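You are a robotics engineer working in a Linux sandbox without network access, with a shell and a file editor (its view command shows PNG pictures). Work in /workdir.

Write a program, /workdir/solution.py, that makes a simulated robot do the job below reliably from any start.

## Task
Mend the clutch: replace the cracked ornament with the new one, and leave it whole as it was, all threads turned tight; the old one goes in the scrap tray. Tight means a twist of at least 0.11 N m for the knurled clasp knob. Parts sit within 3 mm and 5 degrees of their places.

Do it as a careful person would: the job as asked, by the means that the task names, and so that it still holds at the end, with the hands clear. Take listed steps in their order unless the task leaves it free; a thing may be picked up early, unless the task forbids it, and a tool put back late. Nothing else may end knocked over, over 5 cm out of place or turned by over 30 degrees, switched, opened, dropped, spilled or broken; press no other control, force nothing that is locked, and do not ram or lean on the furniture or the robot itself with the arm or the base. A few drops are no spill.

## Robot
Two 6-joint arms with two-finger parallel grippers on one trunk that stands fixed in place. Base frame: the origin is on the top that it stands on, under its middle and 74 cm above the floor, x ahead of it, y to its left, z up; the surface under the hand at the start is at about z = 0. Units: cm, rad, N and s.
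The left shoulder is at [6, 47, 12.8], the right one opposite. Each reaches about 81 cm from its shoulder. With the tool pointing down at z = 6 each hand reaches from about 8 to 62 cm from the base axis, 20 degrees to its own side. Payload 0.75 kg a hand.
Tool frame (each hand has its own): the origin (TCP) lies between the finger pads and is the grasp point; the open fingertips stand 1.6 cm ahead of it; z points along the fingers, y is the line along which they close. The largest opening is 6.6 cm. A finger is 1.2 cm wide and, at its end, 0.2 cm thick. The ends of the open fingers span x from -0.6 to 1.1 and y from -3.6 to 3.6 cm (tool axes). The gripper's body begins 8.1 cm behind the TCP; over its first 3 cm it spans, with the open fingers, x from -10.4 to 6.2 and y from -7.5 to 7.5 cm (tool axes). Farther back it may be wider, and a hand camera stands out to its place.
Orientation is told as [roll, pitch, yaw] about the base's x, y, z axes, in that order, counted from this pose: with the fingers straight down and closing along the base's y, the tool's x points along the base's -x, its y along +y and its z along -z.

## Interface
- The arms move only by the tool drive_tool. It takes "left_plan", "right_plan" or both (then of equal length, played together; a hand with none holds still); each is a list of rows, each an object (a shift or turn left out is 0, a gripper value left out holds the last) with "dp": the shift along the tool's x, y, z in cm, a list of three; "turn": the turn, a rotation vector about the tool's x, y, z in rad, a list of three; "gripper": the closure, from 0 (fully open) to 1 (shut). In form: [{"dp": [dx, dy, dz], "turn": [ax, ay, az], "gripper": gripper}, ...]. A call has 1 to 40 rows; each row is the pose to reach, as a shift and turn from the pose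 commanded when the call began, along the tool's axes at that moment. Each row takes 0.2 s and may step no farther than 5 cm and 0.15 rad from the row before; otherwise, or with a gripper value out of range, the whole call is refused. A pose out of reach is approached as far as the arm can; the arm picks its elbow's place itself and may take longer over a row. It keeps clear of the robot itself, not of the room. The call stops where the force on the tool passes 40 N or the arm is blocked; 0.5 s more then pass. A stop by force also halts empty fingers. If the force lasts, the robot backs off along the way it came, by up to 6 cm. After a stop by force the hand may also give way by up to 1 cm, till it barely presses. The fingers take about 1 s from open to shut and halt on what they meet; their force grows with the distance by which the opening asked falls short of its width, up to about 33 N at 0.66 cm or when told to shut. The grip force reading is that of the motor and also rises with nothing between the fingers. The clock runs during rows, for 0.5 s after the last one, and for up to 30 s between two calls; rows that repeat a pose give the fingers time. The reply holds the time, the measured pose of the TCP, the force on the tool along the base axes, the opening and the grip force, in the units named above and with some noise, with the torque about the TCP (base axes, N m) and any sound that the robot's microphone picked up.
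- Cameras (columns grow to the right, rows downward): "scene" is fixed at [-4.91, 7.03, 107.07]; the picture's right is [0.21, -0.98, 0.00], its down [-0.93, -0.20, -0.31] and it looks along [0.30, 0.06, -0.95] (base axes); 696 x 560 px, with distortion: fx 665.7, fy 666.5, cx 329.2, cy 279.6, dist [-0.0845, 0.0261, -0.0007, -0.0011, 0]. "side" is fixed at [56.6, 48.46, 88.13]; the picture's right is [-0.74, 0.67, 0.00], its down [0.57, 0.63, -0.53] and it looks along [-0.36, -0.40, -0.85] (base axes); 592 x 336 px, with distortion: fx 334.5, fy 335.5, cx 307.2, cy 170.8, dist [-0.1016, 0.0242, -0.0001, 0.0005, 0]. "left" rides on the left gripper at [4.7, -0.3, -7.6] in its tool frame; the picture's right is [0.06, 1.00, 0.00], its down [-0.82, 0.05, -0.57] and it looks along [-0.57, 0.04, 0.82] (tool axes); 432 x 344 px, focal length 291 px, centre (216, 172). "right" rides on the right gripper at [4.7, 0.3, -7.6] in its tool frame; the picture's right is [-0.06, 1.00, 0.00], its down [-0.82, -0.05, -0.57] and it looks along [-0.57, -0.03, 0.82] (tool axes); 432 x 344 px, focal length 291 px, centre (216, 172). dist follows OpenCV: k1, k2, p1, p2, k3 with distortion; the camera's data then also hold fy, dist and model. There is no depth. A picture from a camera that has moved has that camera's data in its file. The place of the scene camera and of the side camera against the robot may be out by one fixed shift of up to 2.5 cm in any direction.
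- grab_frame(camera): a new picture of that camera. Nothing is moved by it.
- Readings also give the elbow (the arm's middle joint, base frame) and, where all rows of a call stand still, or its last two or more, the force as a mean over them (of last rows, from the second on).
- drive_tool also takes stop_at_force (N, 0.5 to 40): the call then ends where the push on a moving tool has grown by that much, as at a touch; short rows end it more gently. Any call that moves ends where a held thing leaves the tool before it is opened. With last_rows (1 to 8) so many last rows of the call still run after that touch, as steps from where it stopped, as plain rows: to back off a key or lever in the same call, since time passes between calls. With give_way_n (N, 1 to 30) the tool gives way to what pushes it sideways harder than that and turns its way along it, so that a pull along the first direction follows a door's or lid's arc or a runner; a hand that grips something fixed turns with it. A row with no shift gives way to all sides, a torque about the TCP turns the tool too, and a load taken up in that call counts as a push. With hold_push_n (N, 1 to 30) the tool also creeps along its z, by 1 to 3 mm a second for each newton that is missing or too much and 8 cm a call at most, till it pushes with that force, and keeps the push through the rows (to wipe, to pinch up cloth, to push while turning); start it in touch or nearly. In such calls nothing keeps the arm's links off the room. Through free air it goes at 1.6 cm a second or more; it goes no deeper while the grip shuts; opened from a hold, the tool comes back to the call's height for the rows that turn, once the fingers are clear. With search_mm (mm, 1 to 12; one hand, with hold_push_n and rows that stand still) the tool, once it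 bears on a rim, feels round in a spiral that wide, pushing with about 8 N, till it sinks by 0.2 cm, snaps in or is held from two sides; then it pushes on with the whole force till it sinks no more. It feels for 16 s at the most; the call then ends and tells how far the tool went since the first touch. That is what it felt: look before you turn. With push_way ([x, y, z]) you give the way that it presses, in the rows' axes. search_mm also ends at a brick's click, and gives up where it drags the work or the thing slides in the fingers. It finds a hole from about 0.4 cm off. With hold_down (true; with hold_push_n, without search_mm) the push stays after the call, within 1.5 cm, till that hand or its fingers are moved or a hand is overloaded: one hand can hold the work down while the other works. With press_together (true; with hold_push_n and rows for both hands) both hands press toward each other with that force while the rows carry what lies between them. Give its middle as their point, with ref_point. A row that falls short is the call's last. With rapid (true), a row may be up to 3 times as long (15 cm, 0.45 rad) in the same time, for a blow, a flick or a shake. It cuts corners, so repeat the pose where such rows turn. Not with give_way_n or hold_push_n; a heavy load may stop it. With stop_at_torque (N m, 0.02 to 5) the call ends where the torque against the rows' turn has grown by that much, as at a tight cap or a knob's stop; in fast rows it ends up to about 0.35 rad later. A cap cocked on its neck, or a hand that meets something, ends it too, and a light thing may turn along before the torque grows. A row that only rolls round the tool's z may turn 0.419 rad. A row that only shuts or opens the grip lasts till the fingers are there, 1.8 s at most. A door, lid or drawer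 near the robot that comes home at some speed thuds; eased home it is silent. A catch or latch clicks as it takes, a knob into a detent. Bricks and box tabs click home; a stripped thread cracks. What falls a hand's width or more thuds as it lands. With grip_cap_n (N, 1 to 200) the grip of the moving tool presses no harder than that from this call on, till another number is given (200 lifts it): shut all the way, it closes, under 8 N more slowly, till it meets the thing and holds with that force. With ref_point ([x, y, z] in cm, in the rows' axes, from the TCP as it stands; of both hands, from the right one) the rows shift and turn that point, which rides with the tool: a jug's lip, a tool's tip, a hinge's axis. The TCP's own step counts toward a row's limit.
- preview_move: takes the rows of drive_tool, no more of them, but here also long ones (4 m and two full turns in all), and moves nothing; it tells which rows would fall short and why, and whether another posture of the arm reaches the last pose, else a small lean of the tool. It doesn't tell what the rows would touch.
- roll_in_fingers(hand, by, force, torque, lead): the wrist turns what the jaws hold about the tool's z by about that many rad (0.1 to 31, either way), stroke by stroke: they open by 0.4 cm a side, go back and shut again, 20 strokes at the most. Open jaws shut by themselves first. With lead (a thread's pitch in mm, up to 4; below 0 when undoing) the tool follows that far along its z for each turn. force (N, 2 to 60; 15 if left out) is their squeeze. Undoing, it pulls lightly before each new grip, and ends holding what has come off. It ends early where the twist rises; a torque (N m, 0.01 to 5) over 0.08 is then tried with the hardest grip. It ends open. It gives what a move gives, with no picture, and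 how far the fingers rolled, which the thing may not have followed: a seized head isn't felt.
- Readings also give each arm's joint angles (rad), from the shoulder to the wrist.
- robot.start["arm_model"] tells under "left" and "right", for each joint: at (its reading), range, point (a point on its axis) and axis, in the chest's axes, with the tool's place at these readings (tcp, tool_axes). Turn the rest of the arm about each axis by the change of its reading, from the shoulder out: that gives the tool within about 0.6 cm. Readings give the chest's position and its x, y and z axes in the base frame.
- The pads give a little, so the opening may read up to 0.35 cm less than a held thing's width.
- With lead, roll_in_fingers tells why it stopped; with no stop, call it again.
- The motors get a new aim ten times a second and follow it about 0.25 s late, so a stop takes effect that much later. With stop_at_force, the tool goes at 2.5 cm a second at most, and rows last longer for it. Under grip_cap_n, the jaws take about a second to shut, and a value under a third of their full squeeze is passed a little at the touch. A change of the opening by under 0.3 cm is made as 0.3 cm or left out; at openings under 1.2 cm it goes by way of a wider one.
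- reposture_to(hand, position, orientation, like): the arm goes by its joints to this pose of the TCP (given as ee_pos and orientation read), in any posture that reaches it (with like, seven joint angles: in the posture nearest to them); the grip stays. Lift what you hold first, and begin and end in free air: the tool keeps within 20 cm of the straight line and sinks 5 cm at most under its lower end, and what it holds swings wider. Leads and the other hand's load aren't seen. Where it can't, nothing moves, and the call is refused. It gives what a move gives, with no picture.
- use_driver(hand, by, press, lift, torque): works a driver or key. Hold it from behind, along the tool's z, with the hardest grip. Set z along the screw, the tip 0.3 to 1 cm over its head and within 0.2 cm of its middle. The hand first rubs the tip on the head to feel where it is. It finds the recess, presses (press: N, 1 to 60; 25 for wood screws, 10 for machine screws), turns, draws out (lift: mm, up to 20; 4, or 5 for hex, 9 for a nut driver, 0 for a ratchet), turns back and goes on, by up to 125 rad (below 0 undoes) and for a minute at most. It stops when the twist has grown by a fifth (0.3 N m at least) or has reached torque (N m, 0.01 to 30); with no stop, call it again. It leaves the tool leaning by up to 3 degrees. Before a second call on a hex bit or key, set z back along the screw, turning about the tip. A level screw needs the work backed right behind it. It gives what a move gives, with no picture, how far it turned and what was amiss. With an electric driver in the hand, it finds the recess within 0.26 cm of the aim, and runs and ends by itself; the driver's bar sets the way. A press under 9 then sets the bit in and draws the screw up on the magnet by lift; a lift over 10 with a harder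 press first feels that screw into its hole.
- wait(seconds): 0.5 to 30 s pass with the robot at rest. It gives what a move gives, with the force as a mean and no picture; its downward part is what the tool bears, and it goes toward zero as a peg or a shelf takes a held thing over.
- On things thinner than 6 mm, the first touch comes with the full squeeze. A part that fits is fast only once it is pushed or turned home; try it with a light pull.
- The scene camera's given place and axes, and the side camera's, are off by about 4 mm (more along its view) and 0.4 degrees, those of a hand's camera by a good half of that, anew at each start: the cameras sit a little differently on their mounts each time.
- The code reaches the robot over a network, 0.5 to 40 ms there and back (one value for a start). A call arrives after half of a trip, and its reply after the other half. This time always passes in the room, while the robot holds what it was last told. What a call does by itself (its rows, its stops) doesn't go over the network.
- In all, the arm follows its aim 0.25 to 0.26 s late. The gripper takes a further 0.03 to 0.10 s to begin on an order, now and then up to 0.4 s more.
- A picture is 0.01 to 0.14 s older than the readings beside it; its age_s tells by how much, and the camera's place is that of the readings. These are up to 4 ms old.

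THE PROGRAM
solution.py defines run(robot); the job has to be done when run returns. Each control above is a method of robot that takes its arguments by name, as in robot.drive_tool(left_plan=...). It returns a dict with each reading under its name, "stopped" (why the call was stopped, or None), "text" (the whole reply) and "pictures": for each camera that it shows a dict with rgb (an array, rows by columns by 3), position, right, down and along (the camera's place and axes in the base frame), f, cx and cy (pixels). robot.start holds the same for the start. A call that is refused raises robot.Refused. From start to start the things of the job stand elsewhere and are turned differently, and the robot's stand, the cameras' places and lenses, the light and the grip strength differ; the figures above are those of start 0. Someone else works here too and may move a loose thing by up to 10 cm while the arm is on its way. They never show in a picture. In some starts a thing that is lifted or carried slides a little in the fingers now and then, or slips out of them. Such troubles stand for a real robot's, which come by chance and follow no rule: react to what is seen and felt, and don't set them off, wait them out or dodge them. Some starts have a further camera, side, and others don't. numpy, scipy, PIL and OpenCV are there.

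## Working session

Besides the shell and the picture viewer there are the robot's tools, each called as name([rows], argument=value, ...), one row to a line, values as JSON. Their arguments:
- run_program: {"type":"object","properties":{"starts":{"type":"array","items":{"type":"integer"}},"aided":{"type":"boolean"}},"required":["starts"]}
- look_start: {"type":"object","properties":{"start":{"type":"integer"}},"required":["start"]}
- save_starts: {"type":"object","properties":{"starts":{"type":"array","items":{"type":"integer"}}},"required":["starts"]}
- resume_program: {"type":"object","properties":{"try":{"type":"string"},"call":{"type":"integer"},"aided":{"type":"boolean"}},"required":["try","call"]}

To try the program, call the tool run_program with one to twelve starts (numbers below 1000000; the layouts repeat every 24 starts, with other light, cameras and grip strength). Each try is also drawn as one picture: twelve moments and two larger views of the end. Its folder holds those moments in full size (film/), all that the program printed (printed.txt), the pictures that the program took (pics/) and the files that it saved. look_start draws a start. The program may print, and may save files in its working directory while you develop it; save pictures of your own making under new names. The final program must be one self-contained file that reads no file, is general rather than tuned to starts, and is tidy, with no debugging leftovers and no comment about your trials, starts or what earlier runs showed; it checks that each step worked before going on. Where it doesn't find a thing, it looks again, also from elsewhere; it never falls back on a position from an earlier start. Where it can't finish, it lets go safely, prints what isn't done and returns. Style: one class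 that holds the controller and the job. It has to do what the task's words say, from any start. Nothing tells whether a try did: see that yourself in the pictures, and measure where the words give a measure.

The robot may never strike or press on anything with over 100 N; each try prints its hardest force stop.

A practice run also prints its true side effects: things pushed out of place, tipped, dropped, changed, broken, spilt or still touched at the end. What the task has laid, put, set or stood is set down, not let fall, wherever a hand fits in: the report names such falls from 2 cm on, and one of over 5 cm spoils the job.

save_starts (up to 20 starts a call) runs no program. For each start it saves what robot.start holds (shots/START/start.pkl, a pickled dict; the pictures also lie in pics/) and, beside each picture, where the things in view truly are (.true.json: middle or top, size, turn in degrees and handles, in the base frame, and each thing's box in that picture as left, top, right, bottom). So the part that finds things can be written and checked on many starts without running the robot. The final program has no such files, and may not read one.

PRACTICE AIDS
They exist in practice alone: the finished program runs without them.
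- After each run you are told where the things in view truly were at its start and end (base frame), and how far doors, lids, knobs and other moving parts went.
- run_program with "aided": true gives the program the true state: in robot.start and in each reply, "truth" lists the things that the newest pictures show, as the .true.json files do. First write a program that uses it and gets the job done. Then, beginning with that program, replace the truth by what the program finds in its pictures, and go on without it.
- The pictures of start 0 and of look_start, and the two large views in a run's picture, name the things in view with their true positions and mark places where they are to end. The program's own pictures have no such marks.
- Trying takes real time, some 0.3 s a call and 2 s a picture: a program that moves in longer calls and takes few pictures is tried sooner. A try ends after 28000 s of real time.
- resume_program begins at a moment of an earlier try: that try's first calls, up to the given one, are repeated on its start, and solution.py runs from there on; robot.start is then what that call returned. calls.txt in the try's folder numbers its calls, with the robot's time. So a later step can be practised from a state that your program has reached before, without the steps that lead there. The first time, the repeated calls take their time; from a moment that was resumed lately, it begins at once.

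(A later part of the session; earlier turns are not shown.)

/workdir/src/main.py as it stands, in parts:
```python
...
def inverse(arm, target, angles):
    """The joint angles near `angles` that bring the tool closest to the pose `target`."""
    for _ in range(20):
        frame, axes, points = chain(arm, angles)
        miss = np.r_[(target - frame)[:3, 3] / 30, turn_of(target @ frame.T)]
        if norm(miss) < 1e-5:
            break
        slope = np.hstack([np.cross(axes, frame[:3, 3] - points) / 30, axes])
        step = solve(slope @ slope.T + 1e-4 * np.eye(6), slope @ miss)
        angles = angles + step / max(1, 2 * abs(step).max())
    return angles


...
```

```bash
            rows.append(edge((-7.6, y, z), (7.6, y, z), (0, *-normal), 30))
        if side * eye[0] < HALF_LENGTH - 0.3:
            centre = (side * (HALF_LENGTH - FILLET), TOP - FILLET)
            normal = grazing(centre, eye[::2], side)
            x, z = centre + FILLET * normal
            for low, high in ((-1.8, -1.2), (0.5, 1.2)):
                rows.append(edge((x, low, z), (x, high, z), (-normal[0], 0, -normal[1]), 4))
        if abs(eye[1]) > HALF_WIDTH + 2 and side * eye[0] < HALF_LENGTH - 1:
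            near = np.sign(eye[1])
            centre = (side * (HALF_LENGTH - FILLET), near * (HALF_WIDTH - FILLET))
            normal = grazing(centre, eye[:2], side * near)
            x, y = centre + FILLET * normal
            rows.append(edge((x, y, -3.4), (x, y, -6.4), (*-normal, 0), 6))
    for z, way in SIDE_STRIPES[:2]:
        if -eye[1] - HALF_WIDTH > 0.15 * (eye[2] - z):
            rows.append(edge((-7.5, -HALF_WIDTH, z), (7.5, -HALF_WIDTH, z), (0, 0, way), 24))
    rows = np.concatenate(rows)
    return rows[~hidden(rows[:, 0], eye, (0, 0, 1), (2.15, 2.15, 1.45))
                & ~hidden(rows[:, 0], eye, (0, 0, 3), (1.6, 1.6, 1.4))]


def hidden(points, eye, centre, radii):
    """Which points an ellipsoid hides from `eye`."""
    start, way = (points - centre) / radii, (eye - points) / radii
    share = np.clip(-(start * way).sum(1) / (way * way).sum(1), 0, 1)
    return norm(start + share[:, None] * way, axis=1) < 1


def part_edges(part, eye):
    """The outline of a loose part as seen from `eye`, with the mouth of its hole if it has one."""
    angles = np.linspace(0, 2 * np.pi, 96, endpoint=False)
    ring = np.column_stack([np.cos(angles), np.sin(angles), 0 * angles])
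    points = np.concatenate([ring * radius + (0, 0, z) for radius, z in part.profile])
    rays = Rotation.align_vectors([(0, 0, 1)], [eye])[0].apply(eye - points)
    flat = (100 * rays[:, :2] / rays[:, 2:]).astype(np.float32)
    hull = cv2.convexHull(flat, returnPoints=False).ravel()
    hull = np.r_[hull, hull[0]]
    lengths = np.r_[0, np.cumsum(norm(np.diff(flat[hull], axis=0), axis=1))]
    steps = np.linspace(0, lengths[-1], 80, endpoint=False)
    outline = np.column_stack([np.interp(steps, lengths, column) for column in points[hull].T])
    rows = [np.stack([outline, np.roll(outline, 1, 0) - np.roll(outline, -1, 0), -outline], axis=1)]
    if part.hole and eye[2] > 0.3 * norm(eye):
        mouth = ring[::6]
        rows.append(np.stack([mouth * part.hole + (0, 0, HALF_HEIGHT), np.roll(mouth, 4, 0), mouth], axis=1))
    return np.concatenate(rows)


def finger_edges(_eye):
    """The outline of the two open fingers."""
    rows = []
    for side in (-1, 1):
        outer, near, far, back = FINGER * (1, side, 1)
        rows += [edge(near, outer, (-1, 0, 0), 10), edge(near, far, (0, side, 0), 10),
                 edge(far, back, (1, 0, 0), 14)]
    return np.concatenate(rows)


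def fit_edges(picture, image, model, place, prior, widths, start=None, usable=None):
    """Fit the parameters x of `place(x)`, a thing's pose in the camera, to the edges in `image`.

    `model(eye)` lists the edges seen from a point, and `image` rises toward their inside. `prior`
    is the covariance of x about zero; `widths` are the search ranges in pixels, round by round.
    """
    x, information = np.zeros(len(prior)) if start is None else start, inv(prior)
    for width in widths:
        frame = place(x)
        points, along, inward = model(inv(frame)[:3, 3]).transpose(1, 0, 2)
        pixels, ahead, inside = (project(picture, apply(frame, points + 1e-3 * way)) for way in (0, along, inward))
        normals = (ahead - pixels)[:, ::-1] * (1, -1)
        normals *= (np.sign(((inside - pixels) * normals).sum(1)) / (norm(normals, axis=1) + 1e-12))[:, None]
        offsets = np.arange(-width - 1, width + 1.1, 0.5)
        profiles = sample(image, pixels[:, None] + offsets[:, None] * normals[:, None])
        slopes = profiles[:, 2:] - profiles[:, :-2]
        peaks = slopes[:, 1:-1].argmax(1) + 1
        before, peak, after = (slopes[np.arange(len(peaks)), peaks + k] for k in (-1, 0, 1))
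        finer = 0.25 * (before - after) / np.minimum(before + after - 2 * peak, -1e-9)
        shifts = offsets[peaks + 1] + np.clip(finer, -0.5, 0.5)
        found = pixels + shifts[:, None] * normals
        seen = ((pixels > 3) & (pixels < np.array(image.shape[::-1]) - 4)).all(1)
        if usable is not None:
            seen &= usable(apply(frame, points), found)
        good = seen & (peak > 1) & (abs(shifts) < width)

        def misses(values):
            return ((project(picture, apply(place(values), points)) - found) * normals).sum(1)[good]

        miss = misses(x)
        slope = np.column_stack([misses(x + step) - miss for step in np.eye(len(x)) * 1e-5]) / 1e-5
        for _ in range(4):
            weighted = slope.T / (1 + (4 * miss / width) ** 2) / (0.3 * width) ** 2
            curvature = information + weighted @ slope
            x = x - solve(curvature, information @ x + weighted @ miss)
            miss = misses(x)
    hits = int((abs(miss) < 0.8).sum())
    return SimpleNamespace(x=x, covariance=inv(curvature), hits=hits, share=hits / max(seen.sum(), 1))


# ------------------------------------------------------------------------------------- robot

class ClutchMender:
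    """The controller of both arms, and the job. A step that fails raises RuntimeError."""

    def __init__(self, robot):
        self.robot = robot
        self.reading = robot.start
        self.arms = [self.make_arm(name) for name in ('left', 'right')]
        self.cameras = {name: np.zeros(3) for name in ('scene', 'side') if name in robot.start['pictures']}
        self.clutch = self.tray = self.table = None
        ornament = dict(profile=ORNAMENT_PROFILE, width=3.6, hole=0.33, grip=(0.2, 0, 0.95), seat=1.0)
        self.old = SimpleNamespace(name='cracked ornament', colour='teal', **ornament)
        self.new = SimpleNamespace(name='new ornament', colour='turquoise', **ornament)
        self.knob = SimpleNamespace(name='knob', colour='gold', profile=KNOB_PROFILE, width=2.45, hole=0,
                                    grip=(0, 0, 0.85), seat=3.0)
        self.hand_points = np.concatenate([
            list(product(*(np.linspace(a, b, int((b - a) / 2) + 2) for a, b in zip(low, high))))
            for low, high in HAND_BOXES])

    def make_arm(self, name):
        start = self.robot.start
        model = start['arm_model'][name]
        joints = [index for index, axis in enumerate(model['axis']) if any(axis)]
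        axes, points, zero = (np.array(model[key], float)[joints] for key in ('axis', 'point', 'at'))
        arm = SimpleNamespace(
            name=name, joints=joints, axes=axes / norm(axes, axis=1)[:, None], points=points, zero=zero,
            chest=pose(start['chest position']),
            tool=pose(model['tcp'], turn_of(np.transpose(model['tool_axes']))),
            offsets=np.zeros(6), lag=np.zeros(6), clutch=None, doubt=None, floor=0.0, part=None, held=None)
        arm.command = self.angles(arm)
        arm.mount = inv(forward(arm, zero)) @ camera_pose(start['pictures'][name])
        arm.home = posture(arm, hand_pose((28, 0.96 * points[0][1], 28), 0, 0))
        return arm

    # Readings

    def angles(self, arm):
        return np.array(self.reading[arm.name + '_joint angles'])[arm.joints]

    def tool(self, arm):
        """Where the tool truly is, as far as the calibration tells."""
        return forward(arm, self.angles(arm) + arm.offsets)

    def opening(self, arm):
        return self.reading[arm.name + '_opening']

    def grab(self, camera):
        return self.robot.grab_frame(camera=camera)['pictures'][camera]

    def holds(self, arm, part):
        return abs(self.opening(arm) - part.width) < 0.5 and self.reading[arm.name + '_grasp_force'] > 3

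    # Moving

    def drive(self, arm, rows, **options):
        """Play rows; tells whether they ran to their end."""
        self.reading = self.robot.drive_tool(**{arm.name + '_plan': rows}, **options)
        if self.reading['stopped']:
            arm.command = self.angles(arm)
        return not self.reading['stopped']

    def follow(self, arm, command, step=3.0):
        """Take the commanded pose in a straight line to that of these joint angles."""
        path = line(arm, arm.command, command, step)
        for first in range(0, len(path), 20):
            origin = inv(forward(arm, arm.command))
            frames = [origin @ forward(arm, angles) for angles in path[first:first + 20]]
            arm.command = path[first:first + 20][-1]
            rows = [{'dp': frame[:3, 3].tolist(), 'turn': turn_of(frame).tolist()} for frame in frames]
            finished = self.drive(arm, rows + rows[-1:] * (len(rows) > 2))
            if arm.part and not self.holds(arm, arm.part):
                raise RuntimeError(f'the {arm.part.name} slipped out of the fingers')
            if not finished:
                raise RuntimeError(f'the {arm.name} arm was stopped: {self.reading["stopped"]}')

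    def move(self, arm, goal, step=3.0):
        """Go to true joint angles, allowing for the sag that was last met."""
        self.follow(arm, goal - arm.offsets + arm.lag, step)

    def shift(self, arm, rise):
        """Move the commanded pose truly up or down."""
        angles = self.angles(arm) + arm.offsets
        self.follow(arm, arm.command + inverse(arm, raised(self.tool(arm), rise), angles) - angles, 1.0)

    def settle(self, arm, target, tolerance=0.15):
        """Go to a nearby pose, and work off what sag and friction leave of the way."""
        goal = inverse(arm, target, self.angles(arm) + arm.offsets)
        self.move(arm, goal, 1.5)
        stuck = np.zeros(6, bool)
        for _ in range(8):
            miss = inv(target) @ self.tool(arm)
            if norm(miss[:3, 3]) < tolerance and norm(turn_of(miss)[:2]) < tolerance / 15:
                return
            before = self.angles(arm)
            error = goal - arm.offsets - before
            arm.lag = np.clip(arm.lag + error + stuck * np.clip(error, -0.003, 0.003), -0.08, 0.08)
            self.move(arm, goal)
            stuck = abs(self.angles(arm) - before) < 0.001
        if norm((self.tool(arm) - target)[:3, 3]) > 1:
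            raise RuntimeError(f'the {arm.name} arm does not get to its place')

    def centre(self, arm, point, target, tolerance=0.04):
        """Bring a point of the tool onto the z axis of `target` by the waist and the wrist alone.

        These two joints have the least friction, and the others stay ready to go on as they came.
        """
        fine, stuck = [0, 4], np.zeros(2, bool)
        for _ in range(8):
            before = self.angles(arm)
            frame, axes, points = chain(arm, before + arm.offsets)
            miss = apply(inv(target) @ frame, point)[:2]
            if norm(miss) < tolerance:
                break
            slope = np.cross(axes[fine], apply(frame, point) - points[fine]) @ target[:3, :2]
            error = -solve(slope.T, miss)
            command = arm.command.copy()
            command[fine] += error + stuck * np.clip(error, -0.001, 0.001)
            self.follow(arm, command)
            stuck = abs(self.angles(arm) - before)[fine] < 0.001

    def slide(self, arm, point, target, height, tolerance=0.04, step=0.3):
        """Run a point of the tool along the z axis of `target` up or down to a height above it.

        Ends early where it comes to bear on something, and returns the height that was reached.
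        """
        def level():
            return apply(inv(target) @ self.tool(arm), point)[2]

        way = np.sign(height - level())
        pressed, slack = 0.0, 1.5
        while way * (height - level()) > 0.05 and pressed < slack:
            before = level()
            stride = min(step, max(way * (height - before), 0.15))
            self.shift(arm, way * stride)
            gone = way * (level() - before)
            if gone > 0.5 * stride:
                pressed, slack = 0.0, 0.55 if way < 0 else slack
                self.centre(arm, point, target, tolerance)
            else:
                pressed += stride - gone
        if pressed >= slack:
            self.shift(arm, -way * pressed)
        return level()

    def spin(self, arm, angle, step=0.4, **options):
        """Roll the tool about its own axis; positive tightens. Tells whether it went all the way."""
        count = int(abs(angle) / step) + 1
        arm.command = arm.command - np.r_[np.zeros(5), angle]
        return self.drive(arm, [{'turn': [0, 0, angle * row / count]} for row in range(1, count + 1)], **options)

    def open_to(self, arm, width):
        arm.part = None
        self.drive(arm, [{'gripper': max(0.0, 1 - width / FULL_OPENING)}])

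    def grasp(self, arm, part):
        self.drive(arm, [{'gripper': 1.0}])
        if not self.holds(arm, part):
            raise RuntimeError(f'the fingers did not get hold of the {part.name}')
        arm.part = part

    # Planning

    def clearance(self, arm, angles):
        """The least distance of the hand and the forearm from what stands on the table."""
        frame, _, joints = chain(arm, angles)
        hand = apply(frame, self.hand_points)
        points = np.vstack([hand, np.linspace(joints[2], joints[4], 12)])
        gaps = [norm(points[:, :2], axis=1) - np.where(points[:, 2] < 9, 5.5, 2.5),
                box_distance(points, raised(self.clutch, -6), (8.5, 2.4, 5.5)),
                box_distance(points, raised(self.clutch, -10), (10.5, 4.5, 2)),
                box_distance(points, raised(self.clutch, 1), (1, 1, 2)) + 1.5,
                np.maximum(self.look_up(self.table.from_paper, points), points[:, 2] - 27)]
        return (np.min(gaps, axis=0) - np.where(np.arange(len(points)) < len(hand), 0, 3.5)).min()

    def look_up(self, layer, points):
        return sample(layer, (points[:, :2] - self.table.points[0, 0, :2]) / self.table.cell)

    def choose_yaw(self, arm, point, lean, held, rise=0.0, wish=None):
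        """The merit and yaw of the best way to have `held` at `point` and `rise` above it."""
        best = (-np.inf, None)
        for turn in np.arange(-2.4, 2.5, 0.3):
            yaw = bearing(arm, point) + turn
            frame = hand_pose(point, yaw, lean, held)
            high = posture(arm, raised(frame, rise))
            low = posture(arm, frame) if rise and high is not None else high
            if low is not None:
                merit = (min(self.clearance(arm, low), 2.0) + 2 * min(high[2] - 0.75, 0) - abs(lean)
                         - 0.15 * abs(turn) + (wish(yaw) if wish else 0))
                best = max(best, (merit, yaw), key=lambda choice: choice[0])
        return best

    def broadside(self, yaw):
        """A wish for the camera to face the clutch's long side, where it sees the most."""
        return -abs(self.clutch[:2, 0] @ (np.cos(yaw), np.sin(yaw)))

    def plan(self, part, places, arms, leans=(0, 0.15, 0.3, 0.45, 0.6, -0.3)):
        """The arm, the lean of its tool and a yaw for each place that suit the part best."""
        best = SimpleNamespace(merit=-np.inf)
        for arm, lean in product(arms, leans):
            merits, yaws = zip(*(self.choose_yaw(arm, place, lean, part.grip, 4.5,
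                                                 self.broadside if place[2] > PLATE_HEIGHT else None)
                                 for place in places))
            merit = min(merits) + 0.1 * sum(merits)
            if merit > best.merit:
                best = SimpleNamespace(merit=merit, arm=arm, lean=lean, yaws=yaws)
        if best.merit < -3:
            raise RuntimeError(f'no arm can take the {part.name} there')
        return best

    def aloft(self, arm, angles):
        """The posture above this one from which the hand passes over everything."""
        frame = forward(arm, angles)
        frame = raised(frame, max(arm.floor + TRAVEL_HEIGHT - frame[2, 3], 0))
        heading = bearing(arm, frame[:3, 3])
        for lean in np.arange(0, 0.7, 0.1):
            target = frame.copy()
            target[:3, :3] = (pose(turn=(lean * np.sin(heading), -lean * np.cos(heading), 0)) @ frame)[:3, :3]
            high = inverse(arm, target, angles)
            if high[2] > 0.3 and abs(forward(arm, high) - target).max() < 0.01:
                return high
        raise RuntimeError(f'the {arm.name} arm cannot rise here')

    def travel(self, arm, target):
        """Go up, over and down to a pose, by way of open ground where the straight line is tight."""
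        goal, here = posture(arm, target), self.angles(arm) + arm.offsets
        if goal is None:
            raise RuntimeError(f'the {arm.name} arm does not reach that far')
        up, over = self.aloft(arm, here), self.aloft(arm, goal)
        routes = [[goal], [up, over, goal]]
        for share in (0.5, 0.8):
            point = (forward(arm, up) * (1 - share) + forward(arm, over) * share)[:3, 3]
            between = posture(arm, hand_pose((22, *point[1:]), bearing(arm, point), 0.3))
            routes += [[up, between, over, goal]] if between is not None else []
        if norm((target - self.tool(arm))[:2, 3]) > 4:
            routes.pop(0)

        def gap(route):
            legs = zip([here] + route, route)
            return round(min(1.5, *(self.clearance(arm, angles) for leg in legs for angles in line(arm, *leg, 2))), 1)

        for angles in max(routes, key=gap) if self.table else routes[0]:
            if abs(angles - here).max() > 0.01:
                self.move(arm, angles)
                here = angles

    def park(self, arm):
        if abs(self.angles(arm) + arm.offsets - arm.home).max() > 0.15:
            self.travel(arm, forward(arm, arm.home))

    def use(self, arm):
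        """Clear the way for an arm, and calibrate it when it is first needed."""
        for other in self.arms:
            if other is not arm:
                self.park(other)
        if arm.clutch is None:
            self.calibrate(arm)

    def face(self, arm, point, distance, turn=0.0):
        """Point the hand's camera at a point, from about `turn` off the arm's own direction."""
        held, heading = apply(arm.mount, (0, -0.08 * distance, distance)), bearing(arm, point) + turn
        choices = [(*self.choose_yaw(arm, point, lean, held, wish=lambda yaw: -0.6 * abs(yaw - heading)), lean)
                   for lean in (0, 0.2, 0.4)]
        merit, yaw, lean = max(choices, key=lambda choice: choice[0])
        if merit < -3:
            raise RuntimeError(f'the {arm.name} hand cannot look there')
        self.travel(arm, hand_pose(point, yaw, lean, held))

    # Seeing

    def view(self, camera, height):
        """A fresh map of the work area from a fixed camera."""
        picture = self.grab(camera)
        return overhead(picture, pose(self.cameras[camera]) @ camera_pose(picture), (25, 0, height), 48, 0.15)

    def survey(self):
        """Find the clutch with the fixed cameras, and map the bare table and the paper things."""
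        sightings = {}
        for camera in self.cameras:
            view = self.view(camera, PLATE_HEIGHT + TOP)
            evidence = 2.0 * coloured(view, 'pink') - 1
            score, frame = match(view, evidence, clutch_pattern, 10, np.arange(0, 2 * np.pi, np.pi / 36))
            if score > 0.4:
                sightings[camera] = raised(frame, -TOP)
        if not sightings:
            raise RuntimeError('the clutch is not to be seen')
        self.clutch = next(iter(sightings.values()))
        self.map_table()
        return sightings

    def map_table(self):
        table = self.view('scene', 0)
        paper = cv2.morphologyEx(coloured(table, 'paper'), cv2.MORPH_OPEN, disc(table, 1.0))
        bare = cv2.morphologyEx(coloured(table, 'wood'), cv2.MORPH_CLOSE, disc(table, 0.3))
        table.from_paper = cv2.distanceTransform(1 - paper, cv2.DIST_L2, 3) * table.cell
        table.room = cv2.distanceTransform(bare, cv2.DIST_L2, 3) * table.cell
        self.table = table

    def calibrate(self, arm):
        """Find the camera's place on the hand, the joints' offsets and the clutch's place."""
        self.open_to(arm, FULL_OPENING)
        picture = self.grab(arm.name)
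        fingers = fit_edges(picture, -channels(picture).max(0) / 8, finger_edges,
                            lambda x: inv(nudged(arm.mount, x)), spread((0.15, 0.15, 0.3), 0.004), (16, 8, 4, 2, 2))
        if fingers.share < 0.6:
            raise RuntimeError(f'the {arm.name} camera does not show its fingers')
        arm.mount = nudged(arm.mount, fingers.x)
        prior = block_diag(spread(0.012, 0.05), fingers.covariance + spread(0.03, 0.001),
                           spread((3, 3, 0.5), (0.003, 0.003, 0.2)))
        good = 0
        for turn, distance in ((0, 24), (1.0, 19), (-1.0, 19), (0.5, 27), (-0.5, 22), (1.5, 22)):
            self.face(arm, self.clutch[:3, 3], distance, turn)
            good += self.watch_clutch(arm) if good else self.first_sight(arm, prior)
            if good == 3:
                arm.floor = arm.clutch[2, 3] - PLATE_HEIGHT
                return
        arm.clutch = None
        raise RuntimeError(f'the {arm.name} camera does not make out the clutch')

    def fit_clutch(self, arm, picture, clutch, prior, widths, start=None):
        """Fit changes of the joint offsets, the camera's place and the clutch's pose to a picture."""
        red, green, blue = channels(picture)
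        dark = cv2.dilate((np.max([red, green, blue], axis=0) < 70).astype(np.uint8), np.ones((7, 7)))
        angles = self.angles(arm) + arm.offsets

        def usable(points, pixels):
            clear = sample(dark, pixels) == 0
            if arm.part:
                middle = apply(inv(arm.mount), arm.held[:3, 3])
                clear &= ~hidden(points, np.zeros(3), middle, arm.part.width / 2 + 0.3)
            return clear

        def place(x):
            return inv(forward(arm, angles + x[:6]) @ nudged(arm.mount, x[6:12])) @ nudged(clutch, x[12:])

        return fit_edges(picture, (blue - green) / 8, clutch_edges, place, prior, widths, start, usable)

    def adopt(self, arm, clutch, fit):
        """Take over a fit of the clutch if it is a good one, and tell whether it was."""
        if fit.share < 0.6 or fit.hits < 35:
            return False
        arm.offsets = arm.offsets + fit.x[:6]
        arm.mount = nudged(arm.mount, fit.x[6:12])
        arm.clutch = self.clutch = nudged(clutch, fit.x[12:])
        arm.doubt = fit.covariance
        return True

    def first_sight(self, arm, prior):
        """Make out the clutch with an arm whose wrist may still be off by several degrees."""
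        picture, tries = self.grab(arm.name), []
        for roll, pitch, flip in product((0, -0.06, 0.06), (0, -0.06, 0.06), (0, np.pi)):
            offsets, clutch = np.array([0, 0, 0, roll, pitch, 0]), self.clutch @ pose(turn=(0, 0, flip))
            camera = forward(arm, self.angles(arm) + arm.offsets + offsets) @ arm.mount
            view = overhead(picture, camera, apply(clutch, (0, 0, TOP)), 18, 0.15)
            evidence = (2.0 * coloured(view, 'pink') - 1) * (view.tints[..., 2] > 70)
            yaw = np.arctan2(clutch[1, 0], clutch[0, 0])
            frame = match(view, evidence, clutch_pattern, 10, yaw + np.linspace(-0.2, 0.2, 11))[1]
            change = inv(clutch) @ raised(frame, -TOP)
            start = np.r_[offsets, np.zeros(6), change[:3, 3], turn_of(change)]
            tries.append((clutch, self.fit_clutch(arm, picture, clutch, prior, (8, 5, 3, 2, 2), start)))
        return self.adopt(arm, *max(tries, key=lambda entry: entry[1].hits * entry[1].share))

    def watch_clutch(self, arm, picture=None, touched=False):
        """Bring the clutch's pose up to date; it has some play in its holder."""
        picture = picture or self.grab(arm.name)
        play = spread(0.25, 0.015) if touched else spread(0.04, 0.002)
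        prior = arm.doubt + block_diag(np.zeros((12, 12)), play)
        fits = [self.fit_clutch(arm, picture, arm.clutch, prior, widths)
                for widths in ((4, 3, 2, 2), (12, 8, 5, 3, 2, 2))]
        return self.adopt(arm, arm.clutch, max(fits, key=lambda fit: fit.hits))

    def fit_part(self, arm, picture, part, guess, prior):
        """A part's pose in the tool frame, starting from a guess at it, or None."""
        red, green, blue = channels(picture)
        image = 40 * (red - blue) / (red + blue + 30) if part is self.knob else ((green + blue) / 2 - red) / 6

        def usable(points, _pixels):
            return abs(apply(arm.mount, points)[:, 1]) < (self.opening(arm) / 2 - 0.05 if arm.part else np.inf)

        fits = [fit_edges(picture, image, lambda eye: part_edges(part, eye),
                          lambda x: inv(arm.mount) @ nudged(guess, x), prior, widths, usable=usable)
                for widths in ((5, 3, 2, 2), (16, 10, 6, 4, 2, 2))]
        fit = max(fits, key=lambda fit: fit.hits)
        return nudged(guess, fit.x) if fit.share > 0.45 and fit.hits > 25 else None

    def watch_held(self, arm, picture=None):
        """Measure anew how the part sits in the fingers."""
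        held = self.fit_part(arm, picture or self.grab(arm.name), arm.part, arm.held, spread(0.3, 0.05))
        if held is not None:
            arm.held = held
        return held is not None

    def spot(self, arm, part, near):
        """The middle of a part that lies on the table near a point, by the hand's camera, or None."""
        picture, tool = self.grab(arm.name), self.tool(arm)
        view = overhead(picture, tool @ arm.mount, (*near[:2], arm.floor + HALF_HEIGHT), 14, 0.08)
        area = part.width ** 2
        for point in sorted(patches(view, part.colour, 0.3 * area, 1.6 * area), key=lambda p: norm(p - near)):
            found = self.fit_part(arm, picture, part, inv(tool) @ pose(point), spread((0.4, 0.4, 0.25), 0.002))
            if found is not None:
                return (tool @ found)[:3, 3]
        return None

    def find(self, part):
        """The middle of a part that lies on the table, by the fixed cameras."""
        for camera in self.cameras:
            area = part.width ** 2
            found = patches(self.view(camera, HALF_HEIGHT), part.colour, 0.3 * area, 1.6 * area)
            if found:
                return found[0]
        raise RuntimeError(f'the {part.name} is not to be seen')

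    def find_tray(self, view):
        """The pose of the tray's floor on a map, or None."""
        evidence = 1.0 * coloured(view, 'red') - coloured(view, 'wood')
        score, frame = match(view, evidence, tray_pattern, 11, np.arange(0, np.pi, np.pi / 24))
        return raised(frame, TRAY_FLOOR - 1.5) if score > 0.4 else None

    def free_spot(self, arm):
        """A roomy place on the bare table, near the clutch, for a part to wait."""
        points = self.table.points[::14, ::14].reshape(-1, 3) + (0, 0, arm.floor + HALF_HEIGHT)
        room = self.look_up(self.table.room, points)
        merits = (np.minimum(room, 7) - 0.15 * norm((points - self.clutch[:3, 3])[:, :2], axis=1)
                  - 0.3 * np.maximum(abs(norm((points - arm.points[0])[:, :2], axis=1) - 36) - 10, 0))
        for point in points[np.argsort(-merits)[:40]]:
            if self.choose_yaw(arm, point, 0, self.knob.grip, 4.5)[0] > 1.5:
                return point
        raise RuntimeError('there is no free place on the table')

    # Handling

    def pick_up(self, arm, part, point, lean):
        """Take a part off the table and lift it a little."""
        self.open_to(arm, FULL_OPENING)
        self.face(arm, point, 20)
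        point = self.spot(arm, part, point)
        for _ in range(3):
            if point is None:
                raise RuntimeError(f'the {part.name} is not where it was')
            yaw = self.plan(part, [point], [arm], [lean]).yaws[0]
            hover = hand_pose(point + (0, 0, 3), yaw, lean, part.grip)
            self.travel(arm, hover)
            self.settle(arm, hover)
            expected, point = point, self.spot(arm, part, point)
            if point is not None and norm(point - expected) < 0.8:
                break
        else:
            raise RuntimeError(f'the {part.name} does not keep still')
        self.settle(arm, hand_pose(point + (0, 0, 1), yaw, lean, part.grip))
        self.slide(arm, part.grip, pose(point), 0, 0.05, 0.4)
        arm.held = inv(self.tool(arm)) @ pose(point)
        self.grasp(arm, part)
        self.shift(arm, 3)
        self.watch_held(arm)

    def put_down(self, arm, point, yaw, lean):
        """Lower the held part till it stands at `point`, let go and rise."""
        part, middle = arm.part, arm.held[:3, 3]
        hover = hand_pose(point + (0, 0, 2), yaw, lean, middle)
        self.travel(arm, hover)
        self.settle(arm, hover, 0.25)
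        self.slide(arm, middle, pose(point), -1, 0.3, 0.4)
        self.open_to(arm, part.width + 1.4)
        self.shift(arm, 5)

    def seat(self, arm, part, height=0.0):
        """The pose of a part on the stud, `height` above its seat."""
        return arm.clutch @ pose((0, 0, part.seat + height))

    def reach_stud(self, arm, part, yaw, lean, height=0.0):
        """Put the open fingers round a part that sits on the stud."""
        def target(rise):
            return hand_pose(self.seat(arm, part, height + rise)[:3, 3], yaw, lean, part.grip)

        self.open_to(arm, FULL_OPENING)
        self.travel(arm, target(3))
        self.watch_clutch(arm, touched=True)
        self.settle(arm, target(1))
        self.watch_clutch(arm)
        self.slide(arm, part.grip, self.seat(arm, part, height), 0)
        arm.held = inv(self.tool(arm)) @ self.seat(arm, part, height)

    def offer(self, arm, yaw, lean, depth):
        """Lower the held part onto the stud; tells whether it sank `depth` below the stud's top."""
        part = arm.part
        clear = STUD_LENGTH + HALF_HEIGHT - part.seat

        def foot():
            return apply(arm.held, (0, 0, -HALF_HEIGHT))

        def look(touched=False):
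            picture = self.grab(arm.name)
            self.watch_held(arm, picture)
            self.watch_clutch(arm, picture, touched)

        def target(rise):
            frame = hand_pose(self.seat(arm, part, clear + rise)[:3, 3], yaw, lean, arm.held[:3, 3])
            askew = np.cross((frame @ arm.held)[:3, 2], arm.clutch[:3, 2])
            point = apply(frame, arm.held[:3, 3])
            return pose(point, askew) @ pose(-point) @ frame

        self.travel(arm, target(1.8))
        look(True)
        self.settle(arm, target(1.5))
        look()
        self.slide(arm, foot(), arm.clutch, STUD_LENGTH + 0.35)
        look()
        self.centre(arm, foot(), arm.clutch, 0.03)
        self.slide(arm, foot(), arm.clutch, -1)
        look(True)
        return apply(inv(arm.clutch) @ self.tool(arm), foot())[2] < STUD_LENGTH - depth

    # The job

    def take_knob_off(self, arm):
        knob = self.knob
        heading = bearing(arm, arm.clutch[:3, 3])
        self.reach_stud(arm, knob, heading - STROKE / 2, 0, 0.1)
        for stroke in range(8):
            if stroke:
                self.open_to(arm, knob.width + 1.2)
                self.spin(arm, STROKE)
            self.grasp(arm, knob)
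            self.spin(arm, -STROKE)
        self.slide(arm, arm.held[:3, 3], arm.clutch, 5.2)
        picture = self.grab(arm.name)
        self.watch_held(arm, picture)
        self.watch_clutch(arm, picture, True)
        knob.place = self.free_spot(arm)
        self.put_down(arm, knob.place, self.plan(knob, [knob.place], [arm], [0]).yaws[0], 0)

    def scrap_old_ornament(self):
        old = self.old
        plan = self.plan(old, [apply(self.clutch, (0, 0, old.seat)), apply(self.tray, (0, 0, HALF_HEIGHT))], self.arms)
        arm = plan.arm
        self.use(arm)
        self.reach_stud(arm, old, plan.yaws[0], plan.lean)
        self.grasp(arm, old)
        self.slide(arm, arm.held[:3, 3], arm.clutch, 4.6, 0.06)
        self.watch_clutch(arm, touched=True)
        self.face(arm, self.tray[:3, 3], 24)
        view = overhead(self.grab(arm.name), self.tool(arm) @ arm.mount, (*self.tray[:2, 3], arm.floor + 1.5), 24, 0.2)
        tray = self.find_tray(view)
        if tray is not None:
            self.tray = tray
        point = apply(self.tray, (0, 0, HALF_HEIGHT))
        self.put_down(arm, point, self.plan(old, [point], [arm], [plan.lean]).yaws[0], plan.lean)

    def fit_new_ornament(self):
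        new = self.new
        for arm in self.arms:
            self.park(arm)
        point = self.find(new)
        plan = self.plan(new, [point, apply(self.clutch, (0, 0, new.seat))], self.arms)
        arm = plan.arm
        self.use(arm)
        self.pick_up(arm, new, point, plan.lean)
        if not self.offer(arm, plan.yaws[1], plan.lean, STUD_LENGTH - 0.25):
            raise RuntimeError('the ornament does not go onto the stud')
        self.open_to(arm, new.width + 1.6)
        self.shift(arm, 4)

    def put_knob_on(self, arm):
        knob = self.knob
        self.use(arm)
        self.pick_up(arm, knob, knob.place, 0)
        yaw = max(bearing(arm, arm.clutch[:3, 3]) + np.arange(0.6, 2.7, 0.2), key=self.broadside)
        self.offer(arm, yaw, 0, 0.1)

    def mend(self):
        for arm in self.arms:
            self.park(arm)
        sightings = self.survey()
        self.tray = self.find_tray(self.view('scene', 1.5))
        arm = min(self.arms, key=lambda arm: norm((self.clutch[:3, 3] - arm.points[0])[:2]))
        self.use(arm)
        for camera, frame in sightings.items():
            self.cameras[camera] = (arm.clutch - frame)[:3, 3] * (1, 1, 0)
        self.tray = pose(self.cameras['scene']) @ self.tray
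        self.take_knob_off(arm)
        self.scrap_old_ornament()
        self.fit_new_ornament()
        self.put_knob_on(arm)


def run(robot):
    ClutchMender(robot).mend()
EOF
cat > debug.py <<'EOF'


# ================================================================ development wrapper
import pickle, time, traceback
np.set_printoptions(precision=2, suppress=True, linewidth=200)
class Spy:
    def __init__(s, robot): s.r = robot; s.start = robot.start; s.Refused = robot.Refused; s.log = [('start', {}, robot.start)]; s.truth = {}; s.note(robot.start); s.t = 0
    def note(s, rep):
        for t in rep.get('truth', []):
            if 'centre' in t: s.truth[t['name']] = t
        s.t = rep.get('time', getattr(s, 't', 0))
    def __getattr__(s, name):
        def call(**k):
            rep = getattr(s.r, name)(**k); s.log.append((name, k, rep)); s.note(rep)
            if rep.get('stopped') or any('reach' in key for key in rep): print('      !!', len(s.log) - 1, name, rep.get('stopped'), [key for key in rep if 'reach' in key])
            return rep
        return call
def brief(v):
    if isinstance(v, SimpleNamespace):
        if hasattr(v, 'name'): return v.name
        return '{' + ' '.join(f'{k}={brief(x)}' for k, x in vars(v).items() if k not in ('covariance', 'tints', 'points', 'x')) + '}'
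    if isinstance(v, np.ndarray): return f'T{v[:3, 3]}z{np.degrees(v[:2, 2]).round(1)}' if v.shape == (4, 4) else str(v) if v.size < 8 else '..'
    if isinstance(v, dict): return '..'
    if isinstance(v, (list, tuple)): return '[' + ','.join(brief(x) for x in v) + ']'
    if isinstance(v, (float, np.floating)): return f'{v:.2f}'
    return '..' if callable(v) else str(v)
FITS = []
_fit = fit_edges
def fit_edges(*a, **k):
    f = _fit(*a, **k); FITS.append(f); return f
QUIET = set('angles tool opening grab holds drive follow move shift clearance look_up choose_yaw broadside aloft seat make_arm fit_clutch adopt fit_part view centre open_to twist'.split())
depth = [0]
def trace(name, fn):
    def w(self, *a, **k):
        n = len(self.robot.log); depth[0] += 1; del FITS[:]; out = 'RAISED'
        arm = a[0] if a and hasattr(a[0], 'mount') else None
        if name.startswith(('watch', 'spot', 'first')) and arm is not None: self.robot.log.append(('state', {'name': name}, {'state': pickle.dumps(arm), 'args': brief(a[1:])})); self.robot.extra = getattr(self.robot, '__dict__').get('extra', 0) + 1
        n -= self.robot.__dict__.get('extra', 0) - (1 if name.startswith(('watch', 'spot', 'first')) and arm is not None else 0)
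        try:
            out = fn(self, *a, **k); return out
        finally:
            depth[0] -= 1; s = ''; r = self.reading; T = self.robot.truth
            if name.startswith(('watch', 'spot', 'first', 'stand')) and FITS:
                f = max(FITS, key=lambda f: f.hits); s += f' hits {f.hits} share {f.share:.2f}'
            if name in ('watch_clutch', 'first_sight') and arm.clutch is not None: s += f' clutch {brief(arm.clutch)} sd {np.sqrt(np.diag(arm.doubt))[12:15]}'
            if name == 'calibrate': s += f' dq {np.degrees(arm.offsets)} floor {arm.floor:.2f}'
            if name in ('watch_held', 'watch_clutch', 'slide', 'spin', 'grasp') and arm.part and arm.clutch is not None:
                rel = inv(arm.clutch) @ self.tool(arm) @ arm.held
                if name == 'watch_held': s += f' held {brief(arm.held)}'
                tn = {'knob': 'knurled clasp knob', 'new ornament': 'ornament'}.get(arm.part.name, arm.part.name)
                if norm(rel[:2, 3]) < 3:
                    s += f' rel {(self.tool(arm) @ arm.held - arm.clutch)[:3, 3]} tilt {np.degrees(np.arccos(min(rel[2, 2], 1))):.1f}'
                    if tn in T and 'box clutch' in T and 'truth' in r: s += f' TRUE {np.array(T[tn]["centre"]) - T["box clutch"]["centre"] - (0, 0, 4.1)} tilt {T[tn]["tilt"]} yaw {T[tn]["yaw"]} cl {T["box clutch"]["centre"]} {T["box clutch"]["tilt"]}'
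                elif tn in T and 'truth' in r: s += f' TRUE {T[tn]["centre"]} tilt {T[tn]["tilt"]}'
            if name in ('spin', 'grasp'): s += f' open {self.opening(arm)} F {r[arm.name + "_contact_force"]} M {r[arm.name + "_moment"]}'
            if name == 'settle': s += f' miss {(self.tool(arm) - a[1])[:3, 3]} {np.degrees(turn_of(inv(a[1]) @ self.tool(arm)))}'
            m = len(self.robot.log) - self.robot.__dict__.get('extra', 0)
            print(f'{"  " * depth[0]}[{n}-{m - 1} t{self.robot.t:.0f}] {name}({",".join(brief(x) for x in a)}) -> {brief(out)}{s}')
    return w
for _n, _f in list(vars(ClutchMender).items()):
    if callable(_f) and not _n.startswith('_') and _n not in QUIET: setattr(ClutchMender, _n, trace(_n, _f))
def run(robot):
    spy = Spy(robot); t = time.time(); job = None
    try:
        job = ClutchMender(spy); (experiment if 'experiment' in globals() else ClutchMender.mend)(job)
    except Exception: traceback.print_exc(); print(traceback.format_exc())
    print('real', round(time.time() - t), 'cpu', round(time.process_time()), 'sim', spy.t)
    pickle.dump(spy.log, open('log.pkl', 'wb'))
    if job: pickle.dump({k: v for k, v in vars(job).items() if k != 'robot'}, open('job.pkl', 'wb'))
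EOF
cat > /workdir/dev/t_survey.py <<'EOF'
import sys,time; sys.path.insert(0,'/workdir/src')
from common import *
from main import *
np.set_printoptions(precision=2,suppress=True,linewidth=180)
class Fake:
    def __init__(s,st): s.start=st
    def grab_frame(s,camera): return {'pictures':{camera:s.start['pictures'][camera]}}
ims=[]
for i in [int(a) for a in sys.argv[1:]] or range(24):
    s,T=load(i); j=ClutchMender(Fake(s)); t=time.time()
    try:
        S=j.survey()
    except RuntimeError as e: print(i,e); continue
    c=np.array(T['box clutch']['centre']) if 'box clutch' in T else np.array([11,10,8.])
    print(i,{k:((v[:2,3]-c[:2]).round(1).tolist(),round(np.degrees(np.arctan2(v[1,0],v[0,0])))) for k,v in S.items()},end=' ')
    for k,v in S.items(): j.cameras[k]=(c-v[:3,3])*(1,1,0)
    j.clutch[:2,3]=c[:2]
    tr=j.find_tray(j.view('scene',1.5)); print('tray',None if tr is None else tr[:2,3]-T.get('scrap tray',{'centre':[0,0]})['centre'][:2],end=' ')
    try: o=j.find(j.new); print('orn',o-T['ornament']['centre'],end=' ')
    except RuntimeError as e: print(e,end=' ')
    arm=min(j.arms,key=lambda arm: norm((j.clutch[:3,3]-arm.points[0])[:2]))
    print('spot',arm.name,j.free_spot(arm),round(time.time()-t,1))
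    if tr is not None:
        p=j.plan(j.old,[apply(j.clutch,(0,0,1)),apply(tr,(0,0,1))],j.arms); print('    old',p.arm.name,p.lean,np.array(p.yaws),round(p.merit,2),end=' ')
    p=j.plan(j.new,[np.array(T['ornament']['centre']),apply(j.clutch,(0,0,1))],j.arms); print('new',p.arm.name,p.lean,np.array(p.yaws),round(p.merit,2),round(time.time()-t,1))
EOF
cd /workdir/dev; python3 t_survey.py
```

```text
0 {'scene': ([-1.2, 1.5], -90), 'side': ([-0.8, 0.8], -90)} tray [0.05 0.1 ] orn [0.03 0.47 0.  ] Traceback (most recent call last):
  File "/workdir/dev/t_survey.py", line 22, in <module>
    print('spot',arm.name,j.free_spot(arm),round(time.time()-t,1))
                          ~~~~~~~~~~~^^^^^
  File "/workdir/src/main.py", line 795, in free_spot
    raise RuntimeError('there is no free place on the table')
RuntimeError: there is no free place on the table
```

```bash
cd /workdir/src; sed -i 's/turn_of(target @ frame.T)/turn_of(target @ inv(frame))/' main.py; wc -l main.py; cd ../dev; python3 t_survey.py
```

```text
954 main.py
0 {'scene': ([-1.2, 1.5], -90), 'side': ([-0.8, 0.8], -90)} tray [0.05 0.1 ] orn [0.03 0.47 0.  ] spot left [31.6 10.8  1. ] 1.5
    old left 0 [-0.03 -0.61] 0.9 new left 0.3 [-1.06 -0.03] 0.27 5.0
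1 {'scene': ([-1.9, -0.2], -90), 'side': ([-1.2, 0.4], -90)} tray [ 0.45 -0.  ] orn [-0.12 -0.07  0.  ] spot left [25.3  4.5  1. ] 1.3
    old left 0 [-3.18 -0.89] 0.79 new right 0 [ 1.05 -0.08] 0.72 4.7
2 {'scene': ([0.8, -0.3], -90), 'side': ([18.5, -8.2], 105)} tray [-0.1  -0.65] orn [-0.58 -0.52  0.  ] spot left [16.9  2.4  1. ] 1.4
    old left 0 [ 0.08 -2.34] 0.79 new right 0 [-0.65 -0.08] 0.79 5.1
3 {'scene': ([0.5, -1.0], -90), 'side': ([0.1, -0.7], -90)} tray [-0.05  0.45] orn [0.02 0.11 0.  ] spot left [16.9  4.5  1. ] 1.6
    old left 0 [-0.17 -0.85] 0.8 new left 0 [-0.06 -0.17] 0.69 5.1
4 {'scene': ([0.4, -0.5], -90), 'side': ([-0.1, -1.2], -90)} tray None orn [ 0.12 -0.05  0.  ] spot left [12.7  8.7  1. ] 1.6
new left 0.3 [-0.95  0.03] 0.25 3.1
5 {'scene': ([-0.9, 1.0], -90), 'side': ([-1.7, 1.9], -90)} tray [ 0.15 -0.15] orn [0.12 0.14 0.  ] spot left [12.7  6.6  1. ] 1.1
    old left 0 [ 0.03 -0.66] 0.9 new right 0.3 [1.   0.04] 0.17 4.1
6 {'scene': ([-1.6, 2.0], -90), 'side': ([-2.0, -0.8], -90)} tray [ 0.2  -0.15] orn [0.13 0.01 0.  ] spot left [12.7  6.6  1. ] 1.2
    old left 0 [-0.01 -1.07] 0.93 new right 0 [1.19 0.01] 0.93 4.1
7 {'scene': ([1.8, -1.0], 90), 'side': ([-5.3, -7.0], 90)} tray [ 19.45 -12.9 ] orn [-0.28  0.05  0.  ] spot left [ 0.1 19.2  1. ] 1.6
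    old left 0.15 [ 0.06 -1.35] 0.44 new left 0 [-1.03  0.06] 0.82 5.0
8 {'scene': ([0.8, -1.0], -90), 'side': ([0.6, 0.4], -90)} tray [-0.3  -0.45] orn [0.21 0.3  0.  ] spot right [16.9 -6.   1. ] 2.1
    old left 0.3 [-0.25 -0.62] -0.07 new right 0 [-0.09  0.17] 0.78 5.7
9 {'scene': ([-1.1, 0.9], -90), 'side': ([-0.9, 0.2], -90)} tray [0.25 0.2 ] orn [0.12 0.13 0.  ] spot left [16.9  6.6  1. ] 1.3
    old left 0 [ 0.08 -0.1 ] 0.75 new left 0 [-3.13  0.08] 0.77 5.0
10 {'scene': ([-1.3, -1.2], -90), 'side': ([-2.4, -0.6], -90)} tray [0.15 0.1 ] orn [0.07 0.25 0.  ] spot left [16.9 10.8  1. ] 1.4
    old left 0 [-0.11 -0.51] 0.86 new left 0.15 [-0.89 -0.11] 0.54 5.0
11 {'scene': ([-1.6, 0.8], -90), 'side': ([0.9, 1.5], 90)} tray [0.5 0.2] orn [-0.04  0.27  0.  ] spot left [16.9 10.8  1. ] 1.6
    old left 0 [-0.11 -0.54] 0.86 new left 0.45 [-1.19 -0.11] -0.07 5.5
12 {'scene': ([0.5, 1.2], -90), 'side': ([0.1, 0.9], 90)} tray [0.1  0.45] orn [-0.17 -0.01  0.  ] spot left [16.9  2.4  1. ] 1.5
    old left 0 [ 0.08 -1.  ] 0.82 new right 0 [ 1.24 -0.08] 0.82 5.3
13 {'scene': ([-0.9, -1.2], -90), 'side': ([27.1, 3.0], 90)} tray [ 0.25 -0.15] orn [ 0.17 -0.13  0.  ] spot right [ 10.6 -10.2   1. ] 2.2
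    old left 0.45 [-0.66 -0.42] -0.55 new right -0.3 [-0.54 -0.08] 0.23 6.1
14 {'scene': ([1.1, 0.4], -90), 'side': ([0.4, 1.2], -90)} tray [ 0.1 -0.1] orn [ 0.12 -0.31  0.  ] spot left [16.9  6.6  1. ] 1.5
    old left 0 [ 0.08 -0.65] 0.82 new left 0 [-2.54  0.08] 0.8 5.0
15 {'scene': ([-0.1, 0.8], 90), 'side': ([-0.1, 1.4], 90)} tray [-0.15  0.15] orn [-0.21  0.08  0.  ] spot left [23.2 10.8  1. ] 1.6
    old left 0.45 [ 0.06 -1.39] -0.13 new left 0 [-0.92  0.06] 0.82 4.3
16 {'scene': ([0.2, -1.2], -90), 'side': ([33.2, 9.8], 0)} tray [0.  0.3] orn [-0.01  0.02  0.  ] spot left [35.8 21.3  1. ] 1.5
    old left 0 [ 0.08 -0.98] 0.81 new right 0 [ 1.14 -0.08] 0.81 5.4
17 {'scene': ([0.2, 1.1], 90), 'side': ([0.1, 1.7], 90)} tray [  1.15 -13.5 ] orn [-0.2  -0.02  0.  ] spot left [-2. 15.  1.] 1.4
    old left 0.6 [-3.24 -2.85] -0.66 new left 0 [0.01 0.06] 0.78 5.2
18 {'scene': ([0.4, 2.6], -90), 'side': ([3.4, 2.6], 90)} tray [ 0.45 -0.1 ] orn [-0.16 -0.03  0.  ] spot left [12.7  6.6  1. ] 1.6
    old left 0.6 [-0.01 -2.21] -0.35 new right 0.15 [-1.19 -0.29] 0.11 4.8
19 {'scene': ([0.2, -1.0], -90), 'side': ([-0.1, -1.6], -90)} tray [-0.1  -0.65] orn [ 0.18 -0.01  0.  ] spot left [16.9  2.4  1. ] 1.2
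    old left 0 [ 0.08 -2.29] 0.76 new right 0 [ 0.99 -0.08] 0.82 5.0
20 {'scene': ([0.4, -1.4], -90), 'side': ([0.9, -0.0], -90)} tray [ 0.3 -0.4] orn [ 0.09 -0.07  0.  ] spot left [12.7  6.6  1. ] 1.5
    old left 0.3 [ 0.03 -1.91] 0.19 new right 0.3 [0.88 0.04] 0.17 5.1
21 {'scene': ([-0.7, -0.8], -90), 'side': ([0.6, -0.3], 90)} tray [0.6  0.05] orn [0.03 0.24 0.  ] spot left [16.9  2.4  1. ] 1.4
    old left 0.45 [ 0.08 -2.43] -0.81 new right 0 [ 0.74 -0.08] 0.82 5.0
22 {'scene': ([-0.4, 1.6], -90), 'side': ([-0.6, 1.2], -90)} tray None orn [-0.03  0.09  0.  ] spot right [ 16.9 -20.7   1. ] 1.7
new right 0 [ 0.63 -0.03] 0.89 3.4
23 {'scene': ([0.5, -2.2], -90), 'side': ([0.8, -2.0], -90)} tray [0.05 0.25] orn [0.04 0.09 0.  ] spot left [16.9  2.4  1. ] 1.4
    old left -0.3 [-3.22  0.64] 0.02 new right 0 [ 0.63 -0.08] 0.7 4.9
```

```bash
cd /workdir/src; python3 - <<'EOF'
s=open('main.py').read()
s=s.replace("""        for camera, frame in sightings.items():
            self.cameras[camera] = (arm.clutch - frame)[:3, 3] * (1, 1, 0)
""","""        self.cameras['scene'] = (arm.clutch - sightings['scene'])[:3, 3] * (1, 1, 0)
""")
open('main.py','w').write(s)
EOF
cat > mk.sh <<'EOF'
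#!/bin/bash
# usage: mk.sh [experiment file]
cd /workdir/src; cat main.py debug.py $1 > ../solution.py; python3 -m py_compile ../solution.py && echo built
EOF
chmod +x mk.sh; ./mk.sh
```

```text
built
```

run_program(starts=[0], aided=true)

```text
start 0: the program ran to its end; ended at 300 s after 295 calls; force stops 0; side effects: clasp stone is still touched; picture: runs/010_start0/film.png
truly, at the start (base frame, cm): ornament middle [36.8, -8.2, 1.0], turned -28.0 degrees; knurled clasp knob middle [19.0, 10.0, 15.1], turned -90.0 degrees; cracked ornament middle [19.0, 10.0, 13.1], turned -90.0 degrees; scrap tray top [30.2, 29.9, 0.4], turned -72.0 degrees; scrap tray middle [30.2, 29.9, 1.3], turned -72.0 degrees; box clutch middle [19.0, 10.0, 8.0], turned -90.0 degrees; leaflet middle [61.6, 14.7, 13.3], turned -95.0 degrees; ribbon reel middle [65.8, 55.0, 1.3], turned -40.0 degrees
truly, at the end (base frame, cm): ornament middle [19.4, 10.0, 15.2], turned 34.0 degrees; knurled clasp knob middle [7.2, 13.0, 1.0], turned -124.0 degrees; cracked ornament middle [30.8, 29.5, 1.4], turned -115.0 degrees; scrap tray top [29.9, 30.0, 0.4], turned -72.0 degrees; box clutch middle [19.0, 10.1, 8.0], turned -90.0 degrees; scrap tray middle [29.9, 30.0, 1.3], turned -72.0 degrees; leaflet middle [61.6, 14.7, 13.3], turned -95.0 degrees; repair ticket middle [55.4, -23.0, 3.1], turned -90.0 degrees
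.03 1.09]z[-15.5   0.7] rel [-0.02 -0.05  3.97] tilt 1.3 TRUE [0.4 0.  3.7] tilt 4 yaw 30.0 cl [19.0, 10.1, 8.0] 0
      [271-270 t283] watch_clutch(left,..,False) -> True hits 133 share 0.93 clutch T[17.93  9.95 12.53]z[0.7 0. ] sd [0.17 0.37 0.25] rel [0.07 0.05 3.92] tilt 1.2 TRUE [0.4 0.  3.7] tilt 4 yaw 30.0 cl [19.0, 10.1, 8.0] 0
      [279-294 t300] slide(left,[0.5  0.01 2.06],T[17.93  9.95 12.53]z[0.7 0. ],-1) -> 2.32 rel [ 0.1  -0.02  3.32] tilt 1.0 TRUE [ 0.4 -0.1  3.1] tilt 34 yaw 34.0 cl [19.0, 10.1, 8.0] 0
      [296-295 t300] watch_held(left,..) -> False hits 14 share 0.17 held T[0.22 0.03 1.09]z[-15.5   0.7] rel [ 0.1  -0.02  3.32] tilt 1.0 TRUE [ 0.4 -0.1  3.1] tilt 34 yaw 34.0 cl [19.0, 10.1, 8.0] 0
      [296-295 t300] watch_clutch(left,..,True) -> True hits 123 share 0.88 clutch T[17.96 10.   12.49]z[0.6 0. ] sd [0.17 0.37 0.25] rel [ 0.07 -0.08  3.35] tilt 1.1 TRUE [ 0.4 -0.1  3.1] tilt 34 yaw 34.0 cl [19.0, 10.1, 8.0] 0
    [248-295 t300] offer(left,-0.06,0.30,2.45) -> False
  [208-295 t300] fit_new_ornament() -> RAISED
[1-295 t300] mend() -> RAISED
Traceback (most recent call last):
  File "solution.py", line 1018, in run
    job = ClutchMender(spy); (experiment if 'experiment' in globals() else ClutchMender.mend)(job)
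                             ~~~~~~~~~~~~~~~~~~~~~~~~~~~~~~~~~~~~~~~~~~~~~~~~~~~~~~~~~~~~~~~~^^^^^
  File "solution.py", line 993, in w
    out = fn(self, *a, **k); return out
  File "solution.py", line 948, in mend
    self.fit_new_ornament()
    ~~~~~~~~~~~~~~~~~~~~~^^
  File "solution.py", line 993, in w
    out = fn(self, *a, **k); return out
  File "solution.py", line 926, in fit_new_ornament
    raise RuntimeError('the ornament does not go onto the stud')
RuntimeError: the ornament does not go onto the stud
Traceback (most recent call last):
  File "solution.py", line 1018, in run
    job = ClutchMender(spy); (experiment if 'experiment' in globals() else ClutchMender.mend)(job)
                             ~~~~~~~~~~~~~~~~~~~~~~~~~~~~~~~~~~~~~~~~~~~~~~~~~~~~~~~~~~~~~~~~^^^^^
  File "solution.py", line 993, in w
    out = fn(self, *a, **k); return out
  File "solution.py", line 948, in mend
    self.fit_new_ornament()
    ~~~~~~~~~~~~~~~~~~~~~^^
  File "solution.py", line 993, in w
    out = fn(self, *a, **k); return out
  File "solution.py", line 926, in fit_new_ornament
    raise RuntimeError('the ornament does not go onto the stud')
RuntimeError: the ornament does not go onto the stud

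real 266 cpu 11 sim 300.2
```

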